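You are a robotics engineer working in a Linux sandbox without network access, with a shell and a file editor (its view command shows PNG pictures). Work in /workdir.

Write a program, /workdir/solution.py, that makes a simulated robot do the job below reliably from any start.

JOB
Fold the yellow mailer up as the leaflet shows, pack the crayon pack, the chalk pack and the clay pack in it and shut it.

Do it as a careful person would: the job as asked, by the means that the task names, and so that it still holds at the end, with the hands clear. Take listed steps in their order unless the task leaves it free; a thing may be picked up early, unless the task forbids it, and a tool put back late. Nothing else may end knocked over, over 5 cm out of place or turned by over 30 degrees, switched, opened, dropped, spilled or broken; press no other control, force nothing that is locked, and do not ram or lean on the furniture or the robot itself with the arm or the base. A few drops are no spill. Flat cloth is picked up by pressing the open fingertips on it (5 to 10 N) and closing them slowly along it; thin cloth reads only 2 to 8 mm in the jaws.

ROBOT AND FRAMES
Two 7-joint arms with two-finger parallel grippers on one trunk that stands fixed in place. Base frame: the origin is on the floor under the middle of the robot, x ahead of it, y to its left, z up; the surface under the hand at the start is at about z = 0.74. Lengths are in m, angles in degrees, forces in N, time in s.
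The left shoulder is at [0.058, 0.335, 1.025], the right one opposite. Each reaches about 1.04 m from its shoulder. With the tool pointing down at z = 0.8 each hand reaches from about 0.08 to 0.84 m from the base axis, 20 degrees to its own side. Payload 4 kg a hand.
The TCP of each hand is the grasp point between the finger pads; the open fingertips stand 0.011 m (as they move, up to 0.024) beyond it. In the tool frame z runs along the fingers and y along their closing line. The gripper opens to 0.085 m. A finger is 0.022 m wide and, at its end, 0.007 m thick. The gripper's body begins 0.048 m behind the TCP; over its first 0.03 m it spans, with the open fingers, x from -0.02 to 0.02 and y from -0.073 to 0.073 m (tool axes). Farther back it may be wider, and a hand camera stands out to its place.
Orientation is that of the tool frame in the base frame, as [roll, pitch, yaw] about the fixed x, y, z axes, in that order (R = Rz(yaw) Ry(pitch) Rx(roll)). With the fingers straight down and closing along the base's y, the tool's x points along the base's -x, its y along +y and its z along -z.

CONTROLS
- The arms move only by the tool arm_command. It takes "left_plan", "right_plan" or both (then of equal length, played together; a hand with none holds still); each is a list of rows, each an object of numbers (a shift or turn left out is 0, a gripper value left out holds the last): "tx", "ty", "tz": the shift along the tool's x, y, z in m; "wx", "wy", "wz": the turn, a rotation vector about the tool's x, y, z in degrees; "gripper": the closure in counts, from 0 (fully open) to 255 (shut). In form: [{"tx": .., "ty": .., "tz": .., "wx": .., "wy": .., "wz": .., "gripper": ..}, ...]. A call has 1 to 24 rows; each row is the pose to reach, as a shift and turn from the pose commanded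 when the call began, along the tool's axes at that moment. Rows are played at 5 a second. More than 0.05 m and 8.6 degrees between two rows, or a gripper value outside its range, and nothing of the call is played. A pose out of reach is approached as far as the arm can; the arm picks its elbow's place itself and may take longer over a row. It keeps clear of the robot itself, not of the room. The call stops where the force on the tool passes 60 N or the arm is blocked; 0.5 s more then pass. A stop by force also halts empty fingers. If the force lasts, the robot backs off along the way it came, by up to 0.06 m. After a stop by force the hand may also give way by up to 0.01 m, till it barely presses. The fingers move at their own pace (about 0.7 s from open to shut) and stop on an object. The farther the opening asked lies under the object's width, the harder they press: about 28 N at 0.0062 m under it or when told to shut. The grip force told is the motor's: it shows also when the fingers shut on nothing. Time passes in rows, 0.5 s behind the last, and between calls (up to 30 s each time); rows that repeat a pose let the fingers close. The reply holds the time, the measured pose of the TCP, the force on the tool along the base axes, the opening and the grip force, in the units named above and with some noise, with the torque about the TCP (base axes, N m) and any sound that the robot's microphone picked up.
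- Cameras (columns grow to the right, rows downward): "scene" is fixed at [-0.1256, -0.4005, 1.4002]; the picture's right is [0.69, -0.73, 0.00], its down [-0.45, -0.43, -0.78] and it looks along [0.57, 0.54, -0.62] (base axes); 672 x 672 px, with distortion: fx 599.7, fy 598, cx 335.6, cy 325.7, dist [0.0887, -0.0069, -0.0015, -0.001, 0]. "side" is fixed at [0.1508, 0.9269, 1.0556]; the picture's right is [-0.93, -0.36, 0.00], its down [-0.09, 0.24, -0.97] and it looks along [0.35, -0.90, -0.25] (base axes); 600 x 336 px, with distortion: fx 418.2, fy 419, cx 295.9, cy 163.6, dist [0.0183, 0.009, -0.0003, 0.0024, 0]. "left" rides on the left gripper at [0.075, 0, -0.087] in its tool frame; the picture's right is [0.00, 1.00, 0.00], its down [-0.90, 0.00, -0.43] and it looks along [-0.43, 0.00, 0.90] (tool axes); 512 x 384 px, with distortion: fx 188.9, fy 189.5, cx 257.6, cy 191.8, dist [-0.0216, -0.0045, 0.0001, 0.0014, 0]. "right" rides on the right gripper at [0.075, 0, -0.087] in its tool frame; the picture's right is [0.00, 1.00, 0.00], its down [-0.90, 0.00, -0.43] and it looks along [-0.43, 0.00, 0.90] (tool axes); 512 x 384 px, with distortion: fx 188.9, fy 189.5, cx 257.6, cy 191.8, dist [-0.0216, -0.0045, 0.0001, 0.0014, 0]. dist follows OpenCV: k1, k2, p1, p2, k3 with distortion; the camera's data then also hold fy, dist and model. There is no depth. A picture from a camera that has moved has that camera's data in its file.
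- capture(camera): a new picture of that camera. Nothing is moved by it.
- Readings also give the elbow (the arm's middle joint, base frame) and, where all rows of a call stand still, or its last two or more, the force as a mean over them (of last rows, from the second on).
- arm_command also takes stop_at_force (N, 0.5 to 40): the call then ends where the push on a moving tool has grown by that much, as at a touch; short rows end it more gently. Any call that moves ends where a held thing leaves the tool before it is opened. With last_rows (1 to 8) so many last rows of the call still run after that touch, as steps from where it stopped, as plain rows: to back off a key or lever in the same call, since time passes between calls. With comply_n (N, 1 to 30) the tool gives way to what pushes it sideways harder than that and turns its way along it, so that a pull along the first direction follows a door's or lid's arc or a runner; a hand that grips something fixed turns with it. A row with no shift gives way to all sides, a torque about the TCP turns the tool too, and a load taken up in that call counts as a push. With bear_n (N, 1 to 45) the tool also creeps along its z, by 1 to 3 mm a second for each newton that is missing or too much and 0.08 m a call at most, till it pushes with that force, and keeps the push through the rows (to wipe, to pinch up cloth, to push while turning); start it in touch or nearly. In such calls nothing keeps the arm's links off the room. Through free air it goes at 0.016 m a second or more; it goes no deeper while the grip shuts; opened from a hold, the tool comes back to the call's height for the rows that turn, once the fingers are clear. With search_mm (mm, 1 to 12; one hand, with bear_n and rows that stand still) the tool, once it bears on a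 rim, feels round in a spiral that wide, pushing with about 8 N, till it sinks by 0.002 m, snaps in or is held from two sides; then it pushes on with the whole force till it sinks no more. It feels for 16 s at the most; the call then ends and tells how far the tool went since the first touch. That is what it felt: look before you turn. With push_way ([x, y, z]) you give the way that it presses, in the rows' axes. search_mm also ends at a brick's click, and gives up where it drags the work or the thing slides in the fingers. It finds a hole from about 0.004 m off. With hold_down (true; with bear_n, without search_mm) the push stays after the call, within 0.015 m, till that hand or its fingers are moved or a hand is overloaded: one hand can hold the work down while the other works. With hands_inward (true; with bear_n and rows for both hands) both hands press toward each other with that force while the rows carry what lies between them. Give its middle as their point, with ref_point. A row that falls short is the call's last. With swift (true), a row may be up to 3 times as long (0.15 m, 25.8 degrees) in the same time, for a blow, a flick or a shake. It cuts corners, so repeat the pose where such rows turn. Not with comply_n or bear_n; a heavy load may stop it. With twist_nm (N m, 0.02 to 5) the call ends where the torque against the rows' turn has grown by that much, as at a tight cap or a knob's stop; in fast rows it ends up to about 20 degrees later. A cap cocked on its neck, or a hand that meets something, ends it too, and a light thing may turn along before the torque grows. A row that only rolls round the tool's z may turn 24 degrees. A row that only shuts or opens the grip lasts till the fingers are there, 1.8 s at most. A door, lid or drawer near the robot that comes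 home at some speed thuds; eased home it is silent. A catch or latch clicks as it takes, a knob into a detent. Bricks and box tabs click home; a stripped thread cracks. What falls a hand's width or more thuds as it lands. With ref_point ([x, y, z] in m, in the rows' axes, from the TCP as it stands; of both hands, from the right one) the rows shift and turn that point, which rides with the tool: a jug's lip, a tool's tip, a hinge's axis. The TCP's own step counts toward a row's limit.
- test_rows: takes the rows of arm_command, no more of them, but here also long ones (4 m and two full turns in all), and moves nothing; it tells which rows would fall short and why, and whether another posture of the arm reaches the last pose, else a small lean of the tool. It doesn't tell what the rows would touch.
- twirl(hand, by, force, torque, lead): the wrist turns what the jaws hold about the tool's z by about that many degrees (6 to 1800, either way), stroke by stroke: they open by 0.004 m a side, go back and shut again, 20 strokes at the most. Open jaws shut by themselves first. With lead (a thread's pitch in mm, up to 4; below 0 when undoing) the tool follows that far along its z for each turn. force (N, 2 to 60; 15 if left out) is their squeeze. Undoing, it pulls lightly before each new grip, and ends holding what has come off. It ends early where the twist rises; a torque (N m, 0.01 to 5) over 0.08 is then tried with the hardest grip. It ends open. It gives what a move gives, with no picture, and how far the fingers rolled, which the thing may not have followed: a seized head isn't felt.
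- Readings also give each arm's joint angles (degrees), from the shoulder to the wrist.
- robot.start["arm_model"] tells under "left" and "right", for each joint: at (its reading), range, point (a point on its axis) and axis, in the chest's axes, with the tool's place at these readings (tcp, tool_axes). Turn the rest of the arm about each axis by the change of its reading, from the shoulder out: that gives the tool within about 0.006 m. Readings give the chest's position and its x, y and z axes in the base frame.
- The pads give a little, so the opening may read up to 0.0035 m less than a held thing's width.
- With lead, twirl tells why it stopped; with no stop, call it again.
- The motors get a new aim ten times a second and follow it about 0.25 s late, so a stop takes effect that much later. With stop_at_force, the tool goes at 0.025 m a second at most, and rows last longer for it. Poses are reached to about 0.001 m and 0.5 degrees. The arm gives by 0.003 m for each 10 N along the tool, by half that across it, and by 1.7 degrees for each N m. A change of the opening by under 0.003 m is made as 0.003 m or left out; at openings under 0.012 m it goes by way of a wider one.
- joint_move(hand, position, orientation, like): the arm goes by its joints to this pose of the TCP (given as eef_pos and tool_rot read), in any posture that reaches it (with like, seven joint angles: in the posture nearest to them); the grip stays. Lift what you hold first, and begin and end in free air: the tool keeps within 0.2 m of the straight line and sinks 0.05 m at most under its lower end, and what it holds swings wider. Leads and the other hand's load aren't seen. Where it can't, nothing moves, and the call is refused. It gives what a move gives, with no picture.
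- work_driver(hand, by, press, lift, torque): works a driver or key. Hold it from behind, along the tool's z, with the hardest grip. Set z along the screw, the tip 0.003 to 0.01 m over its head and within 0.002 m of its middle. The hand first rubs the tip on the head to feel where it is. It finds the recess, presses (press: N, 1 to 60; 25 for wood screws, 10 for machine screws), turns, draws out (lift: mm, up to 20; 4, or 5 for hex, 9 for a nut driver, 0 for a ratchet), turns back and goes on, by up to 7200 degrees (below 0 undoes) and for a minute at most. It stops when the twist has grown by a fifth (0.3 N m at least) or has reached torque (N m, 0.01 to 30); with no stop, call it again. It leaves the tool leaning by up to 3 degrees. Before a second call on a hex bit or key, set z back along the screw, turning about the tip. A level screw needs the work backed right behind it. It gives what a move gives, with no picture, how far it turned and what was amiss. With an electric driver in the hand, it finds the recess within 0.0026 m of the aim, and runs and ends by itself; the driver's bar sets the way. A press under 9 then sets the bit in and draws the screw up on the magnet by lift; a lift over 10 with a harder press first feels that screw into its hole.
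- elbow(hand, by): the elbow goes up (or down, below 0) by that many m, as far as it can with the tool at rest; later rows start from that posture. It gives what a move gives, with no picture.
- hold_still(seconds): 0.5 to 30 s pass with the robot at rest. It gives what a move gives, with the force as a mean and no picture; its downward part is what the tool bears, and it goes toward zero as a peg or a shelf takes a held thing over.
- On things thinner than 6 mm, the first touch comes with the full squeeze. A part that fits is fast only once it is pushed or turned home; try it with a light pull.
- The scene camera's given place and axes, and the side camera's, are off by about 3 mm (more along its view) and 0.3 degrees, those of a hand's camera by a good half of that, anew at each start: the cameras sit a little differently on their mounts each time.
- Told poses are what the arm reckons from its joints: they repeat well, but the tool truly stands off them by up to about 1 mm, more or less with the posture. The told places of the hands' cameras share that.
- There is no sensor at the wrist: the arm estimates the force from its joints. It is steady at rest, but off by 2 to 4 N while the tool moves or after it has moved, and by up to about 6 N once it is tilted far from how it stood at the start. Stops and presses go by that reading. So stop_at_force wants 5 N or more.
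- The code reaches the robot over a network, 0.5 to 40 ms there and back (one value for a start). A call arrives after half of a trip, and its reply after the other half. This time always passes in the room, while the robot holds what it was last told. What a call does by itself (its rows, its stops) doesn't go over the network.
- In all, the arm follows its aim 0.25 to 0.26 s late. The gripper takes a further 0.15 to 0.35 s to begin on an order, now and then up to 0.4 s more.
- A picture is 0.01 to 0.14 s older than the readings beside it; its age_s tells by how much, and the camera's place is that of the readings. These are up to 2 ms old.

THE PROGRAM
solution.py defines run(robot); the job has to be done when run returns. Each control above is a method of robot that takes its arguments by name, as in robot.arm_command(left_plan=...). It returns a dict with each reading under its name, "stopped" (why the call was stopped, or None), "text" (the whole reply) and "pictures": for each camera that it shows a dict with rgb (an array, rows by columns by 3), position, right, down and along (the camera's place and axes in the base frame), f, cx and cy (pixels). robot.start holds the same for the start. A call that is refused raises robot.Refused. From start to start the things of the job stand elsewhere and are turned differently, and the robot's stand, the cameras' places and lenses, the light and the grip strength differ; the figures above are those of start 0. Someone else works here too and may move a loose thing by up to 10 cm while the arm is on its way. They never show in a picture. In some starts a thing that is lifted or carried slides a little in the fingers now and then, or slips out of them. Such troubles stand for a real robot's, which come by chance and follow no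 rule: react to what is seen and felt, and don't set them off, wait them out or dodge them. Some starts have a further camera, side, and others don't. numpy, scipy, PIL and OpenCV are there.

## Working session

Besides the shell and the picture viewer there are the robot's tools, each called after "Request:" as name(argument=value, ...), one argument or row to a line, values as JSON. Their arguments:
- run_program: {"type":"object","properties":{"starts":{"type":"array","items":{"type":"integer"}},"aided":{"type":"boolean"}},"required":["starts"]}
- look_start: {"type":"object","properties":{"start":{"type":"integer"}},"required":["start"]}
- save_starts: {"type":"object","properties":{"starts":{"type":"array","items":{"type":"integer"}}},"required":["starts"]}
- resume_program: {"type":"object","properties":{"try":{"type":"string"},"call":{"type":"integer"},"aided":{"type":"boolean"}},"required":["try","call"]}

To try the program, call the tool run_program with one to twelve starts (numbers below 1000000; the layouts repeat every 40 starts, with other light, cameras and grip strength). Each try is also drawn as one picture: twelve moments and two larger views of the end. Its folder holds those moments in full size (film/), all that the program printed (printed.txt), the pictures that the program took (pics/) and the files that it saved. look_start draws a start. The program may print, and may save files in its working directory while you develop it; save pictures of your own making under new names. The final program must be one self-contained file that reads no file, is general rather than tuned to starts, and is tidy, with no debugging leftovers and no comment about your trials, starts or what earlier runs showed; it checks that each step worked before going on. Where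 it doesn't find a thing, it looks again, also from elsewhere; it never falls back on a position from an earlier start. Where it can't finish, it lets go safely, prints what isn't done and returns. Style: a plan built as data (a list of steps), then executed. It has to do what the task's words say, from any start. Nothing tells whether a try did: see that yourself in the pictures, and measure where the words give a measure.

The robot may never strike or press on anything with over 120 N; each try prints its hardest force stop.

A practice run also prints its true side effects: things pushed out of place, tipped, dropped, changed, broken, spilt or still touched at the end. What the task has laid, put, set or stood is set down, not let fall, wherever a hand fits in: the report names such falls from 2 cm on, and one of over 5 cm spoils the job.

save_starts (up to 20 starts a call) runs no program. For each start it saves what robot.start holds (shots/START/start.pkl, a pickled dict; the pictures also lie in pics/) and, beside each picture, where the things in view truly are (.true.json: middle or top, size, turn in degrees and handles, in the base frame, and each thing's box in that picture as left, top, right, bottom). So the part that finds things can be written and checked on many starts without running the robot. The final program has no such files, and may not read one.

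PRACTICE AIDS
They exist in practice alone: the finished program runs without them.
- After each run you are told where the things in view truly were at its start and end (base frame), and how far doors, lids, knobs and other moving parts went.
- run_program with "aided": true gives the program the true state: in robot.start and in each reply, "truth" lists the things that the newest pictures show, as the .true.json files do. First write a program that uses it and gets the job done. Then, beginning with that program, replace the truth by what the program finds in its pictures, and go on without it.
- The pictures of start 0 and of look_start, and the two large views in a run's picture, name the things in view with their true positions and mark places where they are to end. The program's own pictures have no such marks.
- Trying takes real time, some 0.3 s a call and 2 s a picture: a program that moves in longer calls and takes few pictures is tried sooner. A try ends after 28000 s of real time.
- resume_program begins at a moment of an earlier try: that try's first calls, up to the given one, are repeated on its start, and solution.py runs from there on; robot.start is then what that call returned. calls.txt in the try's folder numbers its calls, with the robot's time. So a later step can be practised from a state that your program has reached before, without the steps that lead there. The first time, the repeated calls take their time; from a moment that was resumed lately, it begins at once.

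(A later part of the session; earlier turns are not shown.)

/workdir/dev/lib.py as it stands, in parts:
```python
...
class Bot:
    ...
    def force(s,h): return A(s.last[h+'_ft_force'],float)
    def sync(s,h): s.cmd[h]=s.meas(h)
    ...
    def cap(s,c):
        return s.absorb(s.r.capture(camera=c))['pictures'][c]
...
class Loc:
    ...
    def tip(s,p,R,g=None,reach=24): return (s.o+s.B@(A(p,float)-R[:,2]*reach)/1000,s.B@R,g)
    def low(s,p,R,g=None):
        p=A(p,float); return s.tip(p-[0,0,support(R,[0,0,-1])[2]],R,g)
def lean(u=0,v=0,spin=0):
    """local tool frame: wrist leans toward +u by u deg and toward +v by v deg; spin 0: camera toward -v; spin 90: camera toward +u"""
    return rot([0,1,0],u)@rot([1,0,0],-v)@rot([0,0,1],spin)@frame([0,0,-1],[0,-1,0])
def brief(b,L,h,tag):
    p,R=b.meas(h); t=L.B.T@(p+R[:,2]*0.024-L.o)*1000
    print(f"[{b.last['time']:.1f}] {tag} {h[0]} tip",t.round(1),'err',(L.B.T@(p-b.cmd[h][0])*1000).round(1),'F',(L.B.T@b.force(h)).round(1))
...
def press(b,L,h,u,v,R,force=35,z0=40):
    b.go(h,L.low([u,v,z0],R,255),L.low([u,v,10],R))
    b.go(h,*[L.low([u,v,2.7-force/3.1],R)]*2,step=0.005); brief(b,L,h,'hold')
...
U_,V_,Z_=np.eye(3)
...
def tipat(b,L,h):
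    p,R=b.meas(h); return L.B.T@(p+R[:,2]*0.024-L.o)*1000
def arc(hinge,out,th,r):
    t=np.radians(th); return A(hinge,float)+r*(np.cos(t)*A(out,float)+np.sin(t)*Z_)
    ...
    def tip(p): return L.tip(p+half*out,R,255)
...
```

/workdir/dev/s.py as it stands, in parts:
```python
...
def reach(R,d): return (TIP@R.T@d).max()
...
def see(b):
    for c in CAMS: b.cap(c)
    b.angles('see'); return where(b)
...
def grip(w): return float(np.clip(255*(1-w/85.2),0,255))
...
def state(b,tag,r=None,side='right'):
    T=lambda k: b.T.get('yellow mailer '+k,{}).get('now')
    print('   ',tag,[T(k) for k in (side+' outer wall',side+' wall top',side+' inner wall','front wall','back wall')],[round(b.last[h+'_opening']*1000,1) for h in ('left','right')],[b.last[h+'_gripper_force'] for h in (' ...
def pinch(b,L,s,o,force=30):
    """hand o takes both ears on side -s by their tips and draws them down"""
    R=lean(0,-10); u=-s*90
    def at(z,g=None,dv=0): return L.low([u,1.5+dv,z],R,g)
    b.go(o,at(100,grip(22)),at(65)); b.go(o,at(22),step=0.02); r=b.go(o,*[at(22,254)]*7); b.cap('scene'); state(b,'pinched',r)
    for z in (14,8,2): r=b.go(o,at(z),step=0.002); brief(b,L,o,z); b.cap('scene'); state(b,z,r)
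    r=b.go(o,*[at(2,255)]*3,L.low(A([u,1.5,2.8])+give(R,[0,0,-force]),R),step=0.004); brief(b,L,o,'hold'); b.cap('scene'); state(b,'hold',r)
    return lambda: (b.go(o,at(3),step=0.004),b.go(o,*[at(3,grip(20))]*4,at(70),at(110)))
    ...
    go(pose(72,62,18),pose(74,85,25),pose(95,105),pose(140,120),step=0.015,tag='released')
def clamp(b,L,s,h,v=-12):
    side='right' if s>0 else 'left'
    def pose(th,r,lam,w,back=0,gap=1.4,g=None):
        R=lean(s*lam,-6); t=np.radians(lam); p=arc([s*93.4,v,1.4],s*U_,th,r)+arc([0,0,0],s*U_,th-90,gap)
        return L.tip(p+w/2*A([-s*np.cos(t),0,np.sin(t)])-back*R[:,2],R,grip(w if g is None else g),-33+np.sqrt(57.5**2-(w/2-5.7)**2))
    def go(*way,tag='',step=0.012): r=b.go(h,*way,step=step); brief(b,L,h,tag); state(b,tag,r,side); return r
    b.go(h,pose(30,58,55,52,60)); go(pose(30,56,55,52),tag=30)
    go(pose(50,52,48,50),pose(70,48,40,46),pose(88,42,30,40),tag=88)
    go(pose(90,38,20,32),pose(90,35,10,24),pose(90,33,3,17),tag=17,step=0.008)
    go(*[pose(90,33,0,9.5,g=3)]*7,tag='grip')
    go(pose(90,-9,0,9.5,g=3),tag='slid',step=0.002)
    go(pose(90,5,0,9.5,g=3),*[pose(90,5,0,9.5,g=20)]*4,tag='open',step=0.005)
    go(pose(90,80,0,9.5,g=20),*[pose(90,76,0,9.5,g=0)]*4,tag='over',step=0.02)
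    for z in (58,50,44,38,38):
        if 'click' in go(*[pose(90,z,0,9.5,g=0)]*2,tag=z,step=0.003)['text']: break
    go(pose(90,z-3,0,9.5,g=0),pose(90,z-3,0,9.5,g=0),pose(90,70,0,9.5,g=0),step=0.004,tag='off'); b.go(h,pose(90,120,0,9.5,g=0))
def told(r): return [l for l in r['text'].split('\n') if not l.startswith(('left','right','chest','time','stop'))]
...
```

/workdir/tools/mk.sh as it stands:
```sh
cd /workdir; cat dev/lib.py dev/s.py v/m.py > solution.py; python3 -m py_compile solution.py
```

```bash
cd /workdir
python3 - <<'E'
s=open('dev/s.py').read()
a=s.index("def pinch("); c=s.index("def clamp(")
new='''def pinch(b,L,s,o,wall,aim=86):
    """hand o takes both ears on side -s by their tips and draws them down"""
    R=lean(0,-10); u=-s*90; z0=21
    def at(z,g=None): return L.tip([u,0.5,z],R,g)
    b.go(o,at(100,grip(22)),at(65)); b.go(o,at(z0),step=0.02); r=b.go(o,*[at(z0,254)]*7); b.cap('scene'); state(b,'pinched',r)
    want=tipat(b,L,o)[2]-(aim-wall)/1.15; z=z0-4
    for k in range(8):
        left=tipat(b,L,o)[2]-want
        if left<0.8 or b.force(o)[2]>48: break
        z-=min(5,max(1.5,left)); r=b.go(o,at(z),step=0.002); brief(b,L,o,round(z,1)); b.cap('scene'); state(b,'',r)
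    def free():
        q=tipat(b,L,o)[2]; b.go(o,at(q-1),step=0.004); b.go(o,*[at(q-1,grip(20))]*5); b.go(o,at(70),at(110))
    return free
def roll(b,L,s,h,v=-12):
    side='right' if s>0 else 'left'
    def pose(u,z,lam=32): return L.tip([s*u,v,z],lean(s*lam,-6),255)
    def at(th,al,r,lam=32):
        R=lean(s*lam,-6); d=arc([0,0,0],s*U_,al+90,1)
        return L.tip(arc(arc([s*93.4,v,1.4],s*U_,th,66),s*U_,al,r)-d*(reach(R,d)+1.4),R,255)
    def on(o,t,i,lam,deep=3,d=8):
        e=s*U_; p=arc(arc(arc([s*93.4,v,1.4],e,o,59.1),e,o+t,6.7),e,o+t+i,d); p=arc(p,e,o+t+i-90,1.4-deep)
        return L.tip(arc(p,e,180-lam,7),lean(s*lam,-6),255)
    def go(*way,tag='',step=0.012): r=b.go(h,*way,step=step); brief(b,L,h,tag); state(b,tag,r,side)
    b.go(h,pose(240,60),pose(236,6))
    go(*[pose(*p) for p in ((222,6),(218,9),(214,14),(209,19),(200,21),(185,22))],at(2,81,17),tag='in')
    go(at(10,90,16),at(20,100,16),at(32,112,15),at(45,125,15),at(60,140,16),at(75,155,17),at(86,166,18,26),tag=90)
    go(*[pose(*p) for p in ((77,68,20),(75,62,18),(74,56,18))],tag='down',step=0.004)
    go(on(88,80,34,20),on(75,88,24,24),on(60,100,12,28,4),tag=60,step=0.005)
    go(on(48,112,2,32,6),tag=48,step=0.005)
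    go(on(38,124,-8,35,8),tag=38,step=0.005)
    go(on(42,80,10,35,0),on(42,60,20,35,-8),L.tip([s*170,v,110],lean(s*35,-6)),tag='off',step=0.008)
'''
s=s[:a]+new+s[c:]
s=s.replace("""    go(pose(90,38,20,32),pose(90,35,10,24),pose(90,33,3,17),tag=17,step=0.008)
    go(*[pose(90,33,0,9.5,g=3)]*7,tag='grip')""","""    go(pose(90,38,20,32),pose(90,35,10,24),pose(90,26,3,19),tag=19,step=0.008)
    go(*[pose(90,25,0,12,g=3)]*2,*[pose(90,25,0,9.5,g=3)]*5,tag='grip')""")
s=s.replace("""    for z in (58,50,44,38,38):
        if 'click' in go(*[pose(90,z,0,9.5,g=0)]*2,tag=z,step=0.003)['text']: break
    go(pose(90,z-3,0,9.5,g=0),pose(90,z-3,0,9.5,g=0),pose(90,70,0,9.5,g=0),step=0.004,tag='off'); b.go(h,pose(90,120,0,9.5,g=0))""",
"""    def tip(z): return L.tip([s*89.5,v,z],lean(0,-6),255)
    for z in (58,51,45,40):
        if 'click' in go(*[tip(z)]*2,tag=z,step=0.003)['text']: break
    go(tip(z-3),tip(z-3),tip(70),step=0.004,tag='off'); b.go(h,tip(120))""")
open('dev/s.py','w').write(s)
E
cat > v/m.py <<'E'
CAMS=('scene','right')
def run(robot):
    b=Bot(robot); L=see(b); roll(b,L,1,'right')
    p,R=b.cmd['left']; b.go('left',(p+[0,0,0.025],R),step=0.008); b.sync('left'); b.go('left',L.low([-32,-25,100],lean(-7,-10)))
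    L=see(b); T=lambda k: b.T['yellow mailer '+k]['now']
    free=pinch(b,L,1,'left',(T('front wall')+T('back wall'))/2); L=see(b); clamp(b,L,1,'right'); free(); see(b); state(b,'end')
E
tools/mk.sh
```

```text
(no output)
```

Request:
resume_program(
  try="029_start34",
  call=186,
  aided=true,
)

```text
start 34: the program ran to its end; ended at 321 s after 47 calls; force stops 0; side effects: none; picture: runs/049_start34/film.png
truly, at the start (base frame, m): yellow mailer middle [0.352, 0.158, 0.741], turned -92.0 degrees; crayon pack middle [0.34, -0.212, 0.753], turned -85.0 degrees; yellow mailer inside top [0.356, 0.158, 0.743], turned -92.0 degrees; chalk pack middle [0.42, -0.211, 0.753], turned -94.0 degrees; clay pack middle [0.5, -0.21, 0.753], turned -86.0 degrees; yellow mailer lid middle [0.507, 0.152, 0.741], turned to -0.0 degrees (shut 90.0, open 0.0); yellow mailer tuck flap middle [0.58, 0.149, 0.741], turned to -0.0 degrees (shut 90.0, open 0.0); yellow mailer left lid wing middle [0.511, 0.255, 0.741], turned to 0.0 degrees (shut 90.0, open 0.0); yellow mailer back wall middle [0.43, 0.155, 0.741], turned to -0.0 degrees (shut 90.0, open 0.0); yellow mailer right lid wing middle [0.503, 0.049, 0.741], turned to 0.0 degrees (shut 90.0, open 0.0); yellow mailer left back ear middle [0.433, 0.266, 0.741], turned to 0.0 degrees (shut 90.0, open 0.0); art goods tray middle [0.42, -0.211, 0.747], turned -89.0 degrees; mailer leaflet middle [0.758, 0.158, 0.873], turned -86.0 degrees; yellow mailer right back ear middle [0.425, 0.044, 0.741], turned to 0.0 degrees (shut 90.0, open 0.0); green plug middle [0.527, -0.377, 0.746], turned -90.0 degrees; yellow mailer left outer wall middle [0.356, 0.281, 0.741], turned to -0.0 degrees (shut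 90.0, open 0.0)
truly, at the end (base frame, m): yellow mailer middle [0.427, 0.222, 0.741], turned -95.0 degrees; crayon pack middle [0.34, -0.212, 0.753], turned -85.0 degrees; yellow mailer inside top [0.431, 0.222, 0.743], turned -95.0 degrees; chalk pack middle [0.42, -0.211, 0.753], turned -94.0 degrees; clay pack middle [0.5, -0.21, 0.753], turned -86.0 degrees; yellow mailer right inner wall middle [0.418, 0.117, 0.805], turned to 42.7 degrees (shut 90.0, open 0.0); yellow mailer left lid wing middle [0.509, 0.319, 0.845], turned to 0.1 degrees (shut 90.0, open 0.0); yellow mailer right lid wing middle [0.491, 0.113, 0.845], turned to 1.4 degrees (shut 90.0, open 0.0); yellow mailer right wall top middle [0.416, 0.091, 0.789], turned to 60.8 degrees (shut 90.0, open 0.0); yellow mailer left front ear middle [0.399, 0.315, 0.774], turned to 89.8 degrees (shut 90.0, open 0.0); yellow mailer right front ear middle [0.384, 0.136, 0.774], turned to 89.0 degrees (shut 90.0, open 0.0); yellow mailer left back ear middle [0.469, 0.309, 0.774], turned to 89.9 degrees (shut 90.0, open 0.0); yellow mailer right back ear middle [0.454, 0.129, 0.774], turned to 88.8 degrees (shut 90.0, open 0.0); yellow mailer lid middle [0.5, 0.216, 0.845], turned to 0.4 degrees (shut 90.0, open 0.0); yellow mailer right outer wall middle [0.417, 0.11, 0.763], turned to 47.8 degrees (shut 90.0, open 0.0); yellow mailer tuck flap middle [0.508, 0.216, 0.917], turned to 19.2 degrees (shut 90.0, open 0.0)
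truly, parts that move: yellow mailer lid turns from 90 (shut) to 0 (open) degrees: -0 at the start, -0 to 0.5 on the way, 0.4 at the end; yellow mailer tuck flap turns from 90 (shut) to 0 (open) degrees: -0 at the start, -0 to 19.3 on the way, 19.2 at the end; yellow mailer left lid wing turns from 90 (shut) to 0 (open) degrees: 0 at the start, 0 to 0.1 on the way, 0.1 at the end; yellow mailer back wall turns from 90 (shut) to 0 (open) degrees: -0 at the start, -0 to 87.5 on the way, 76.5 at the end; yellow mailer right lid wing turns from 90 (shut) to 0 (open) degrees: 0 at the start, 0 to 1.5 on the way, 1.4 at the end; yellow mailer left back ear turns from 90 (shut) to 0 (open) degrees: 0 at the start, 0 to 90.3 on the way, 89.9 at the end; yellow mailer right back ear turns from 90 (shut) to 0 (open) degrees: 0 at the start, 0 to 114.4 on the way, 88.8 at the end; yellow mailer left outer wall turns from 90 (shut) to 0 (open) degrees: -0 at the start, -0 to 0.9 on the way, 0.2 at the end
19.9]
     [45.8, 60.4, 3.3, 73.2, 75.2] [2.8, 0.0] [38.1, 30.5]
[287.2] 7 l tip [-89.1   1.4  14.8] err [0.9 0.7 7.8] F [-1.  -2.4 16.9]
     [45.8, 60.4, 3.3, 81.0, 81.7] [2.8, 0.0] [38.3, 31.0]
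[288.2] 3.2 l tip [-89.1   1.8  10.2] err [0.9 1.  7. ] F [ 0.6 -2.3 15.2]
     [45.8, 60.4, 3.3, 87.1, 87.2] [2.8, 0.0] [37.8, 31.3]
[288.2] see [0.427, 0.221, 0.741] -95.0 0 {'front wall': 87.2, 'back wall': 87.2, 'left inner wall': 18.2}
[291.4] 30 r tip [124.9 -12.2  47.4] err [-0.2 -0.5 -0.2] F [-3.  -0.5  1.6]
    30 [50.5, 76.8, 5.4, 87.4, 87.5] [2.8, 52.2] [37.2, 0.2]
[293.3] 88 r tip [ 78.3 -12.6  51.9] err [ 0.1 -0.6 -0.3] F [-0.7  1.3  0.9]
    88 [86.7, 84.1, 8.5, 87.4, 87.5] [2.8, 40.3] [38.5, 0.5]
STOP stopped in row 6 (right hand): the held thing left the tool; the commanded pose is now the measured one
[296.4] 19 r tip [ 84.4 -12.4  32.3] err [-0.9 -0.4  4. ] F [ 2.1 -1.2  5.8]
    19 [90.4, 99.4, 59.0, 87.4, 87.5] [2.8, 19.9] [38.0, 3.7]
[298.3] grip r tip [ 86.3 -12.   32. ] err [-3.4  0.1  5.1] F [-1.  -1.6  6.8]
    grip [89.0, 96.0, 65.4, 87.4, 87.5] [3.2, 18.9] [38.3, 34.3]
[302.2] slid r tip [ 85.2 -11.2  28.5] err [-4.5  0.7 35.5] F [13.  -6.3 55.6]
    slid [89.7, 93.2, 68.3, 87.4, 87.5] [2.8, 19.9] [38.3, 39.4]
[304.7] open r tip [ 87.4 -12.    9.1] err [-2.4 -0.   2.2] F [-3.  -1.5  3.5]
    open [88.9, 84.3, 82.2, 87.5, 87.5] [3.2, 22.0] [37.5, 6.3]
STOP stopped in row 3 (right hand): the held thing left the tool; the commanded pose is now the measured one
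[307.4] over r tip [ 90.  -11.9  77.5] err [-0.   0.2 -0.4] F [ 0.8 -1.5  1.3]
    over [50.3, 61.0, 42.8, 87.5, 87.5] [3.2, 0.0] [38.2, 32.8]
[309.5] 58 r tip [ 89.  -11.7  62.8] err [-0.4  0.3  4.8] F [ 1.7 -2.4  9.3]
    58 [47.3, 71.5, 48.1, 87.5, 87.5] [2.8, 0.0] [37.3, 33.4]
[310.9] 51 r tip [ 88.4 -11.7  62.5] err [-0.8  0.2 11.5] F [ 3.4 -2.3 19. ]
    51 [47.8, 70.2, 49.5, 87.5, 87.5] [2.8, 0.0] [37.7, 32.5]
[312.0] 45 r tip [ 87.7 -11.6  62.1] err [-1.5  0.4 17.1] F [ 5.9 -3.2 28.7]
    45 [48.6, 67.3, 52.6, 87.5, 87.5] [2.8, 0.0] [37.8, 32.7]
[313.1] 40 r tip [ 86.9 -11.8  61.9] err [-2.2  0.2 21.9] F [ 6.8 -4.4 36.8]
    40 [49.6, 65.5, 54.5, 87.5, 87.5] [2.8, 0.0] [37.3, 33.3]
[315.9] off r tip [ 89.9 -12.2  70.3] err [ 0.4 -0.2  0.3] F [ 1.5 -2.1  0.3]
    off [48.0, 65.1, 46.9, 87.5, 87.5] [2.8, 0.0] [37.5, 33.2]
[321.0] see [0.427, 0.222, 0.741] -95.0 0 {'right inner wall': 42.7, 'right outer wall': 47.8}
    end [47.8, 60.8, 42.7, 74.6, 76.5] [19.9, 0.0] [0.0, 33.1]
```

```bash
cd /workdir; d=$(ls -td runs/*/ | head -1); head -36 $d/printed.txt | cut -c1-130
```

```text
[258.9] see [0.428, 0.22, 0.741] -95.0 0 {'front wall': 74.6, 'left front ear': 90.8, 'left back ear': 90.3, 'back wall': 76.5, 'r
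[263.5] in r tip [173.4 -12.3  19.2] err [ 0.9 -0.1  0.4] F [ 1.3 -0.9  1.7]
    in [6.2, 14.0, 50.4, 74.6, 76.5] [0.0, 0.0] [32.6, 31.2]
[266.7] 90 r tip [ 82.  -12.4  75.7] err [ 0.5 -0.3  0.3] F [ 2.2 -0.9  1.6]
    90 [94.6, 8.9, 32.9, 74.4, 76.2] [0.0, 0.0] [32.8, 31.7]
[268.6] down r tip [ 71.9 -12.6  62.2] err [-1.9 -0.6  6.1] F [ 1.1 -0.9  9.6]
    down [95.6, 67.8, 40.2, 73.1, 75.0] [0.0, 0.0] [33.4, 31.6]
[270.8] 60 r tip [ 99.6 -12.7  63.8] err [-2.4 -0.6  7. ] F [-0.3 -0.9 12.2]
    60 [69.0, 75.6, 30.6, 72.2, 74.8] [0.0, 0.0] [32.5, 31.3]
[271.9] 48 r tip [110.1 -12.6  59.6] err [-1.4 -0.6 10. ] F [ 2.9 -1.9 20. ]
    48 [57.9, 93.3, 12.1, 72.2, 75.1] [0.0, 0.0] [33.2, 33.3]
[273.0] 38 r tip [118.7 -12.8  52.3] err [ 1.  -0.7 10.8] F [ 9.7 -1.4 22.1]
    38 [47.6, 120.9, -15.8, 72.2, 75.1] [0.0, 0.0] [32.9, 33.1]
[276.2] off r tip [169.5 -12.7 109.7] err [-0.6 -0.6 -0.3] F [-0.7 -1.   0.3]
    off [47.6, 60.4, 3.3, 72.2, 75.0] [0.0, 0.0] [32.6, 31.9]
[278.6] see [0.427, 0.221, 0.741] -95.0 0 {'front wall': 72.2, 'back wall': 74.8, 'right inner wall': 3.3, 'right wall top': 60.4,
    pinched [45.8, 60.4, 3.3, 72.2, 74.8] [2.8, 0.0] [37.7, 31.3]
[286.0] 12 l tip [-89.2   0.7  21.4] err [ 0.8 -0.1  9.4] F [-0.6 -2.9 19.9]
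     [45.8, 60.4, 3.3, 73.2, 75.2] [2.8, 0.0] [38.1, 30.5]
[287.2] 7 l tip [-89.1   1.4  14.8] err [0.9 0.7 7.8] F [-1.  -2.4 16.9]
     [45.8, 60.4, 3.3, 81.0, 81.7] [2.8, 0.0] [38.3, 31.0]
[288.2] 3.2 l tip [-89.1   1.8  10.2] err [0.9 1.  7. ] F [ 0.6 -2.3 15.2]
     [45.8, 60.4, 3.3, 87.1, 87.2] [2.8, 0.0] [37.8, 31.3]
[288.2] see [0.427, 0.221, 0.741] -95.0 0 {'front wall': 87.2, 'back wall': 87.2, 'left inner wall': 18.2}
[291.4] 30 r tip [124.9 -12.2  47.4] err [-0.2 -0.5 -0.2] F [-3.  -0.5  1.6]
    30 [50.5, 76.8, 5.4, 87.4, 87.5] [2.8, 52.2] [37.2, 0.2]
[293.3] 88 r tip [ 78.3 -12.6  51.9] err [ 0.1 -0.6 -0.3] F [-0.7  1.3  0.9]
    88 [86.7, 84.1, 8.5, 87.4, 87.5] [2.8, 40.3] [38.5, 0.5]
STOP stopped in row 6 (right hand): the held thing left the tool; the commanded pose is now the measured one
[296.4] 19 r tip [ 84.4 -12.4  32.3] err [-0.9 -0.4  4. ] F [ 2.1 -1.2  5.8]
    19 [90.4, 99.4, 59.0, 87.4, 87.5] [2.8, 19.9] [38.0, 3.7]
[298.3] grip r tip [ 86.3 -12.   32. ] err [-3.4  0.1  5.1] F [-1.  -1.6  6.8]
    grip [89.0, 96.0, 65.4, 87.4, 87.5] [3.2, 18.9] [38.3, 34.3]
[302.2] slid r tip [ 85.2 -11.2  28.5] err [-4.5  0.7 35.5] F [13.  -6.3 55.6]
    slid [89.7, 93.2, 68.3, 87.4, 87.5] [2.8, 19.9] [38.3, 39.4]
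[304.7] open r tip [ 87.4 -12.    9.1] err [-2.4 -0.   2.2] F [-3.  -1.5  3.5]
```

```bash
cd /workdir; ls; wc -l dev/*.py v/m.py tools/*
```

```text
__pycache__
dev
pics
runs
shots
solution.py
start0
tools
v
   32 dev/ab.py
   18 dev/blank.py
   36 dev/c.py
   19 dev/e1.py
   18 dev/e2.py
   19 dev/e3.py
   30 dev/kin.py
  151 dev/lib.py
    2 dev/main.py
   36 dev/old_side.py
   42 dev/old_side2.py
  143 dev/s.py
   29 dev/shape.py
    7 dev/x.py
    6 v/m.py
   34 tools/avg.py
   24 tools/common.py
   46 tools/dry.py
   13 tools/fing.py
    4 tools/go.sh
   25 tools/grip.py
    7 tools/lay.py
   11 tools/maps.py
    1 tools/mk.sh
   13 tools/mont.py
    3 tools/p.sh
   21 tools/reach.py
  172 tools/sim.py
  962 total
```

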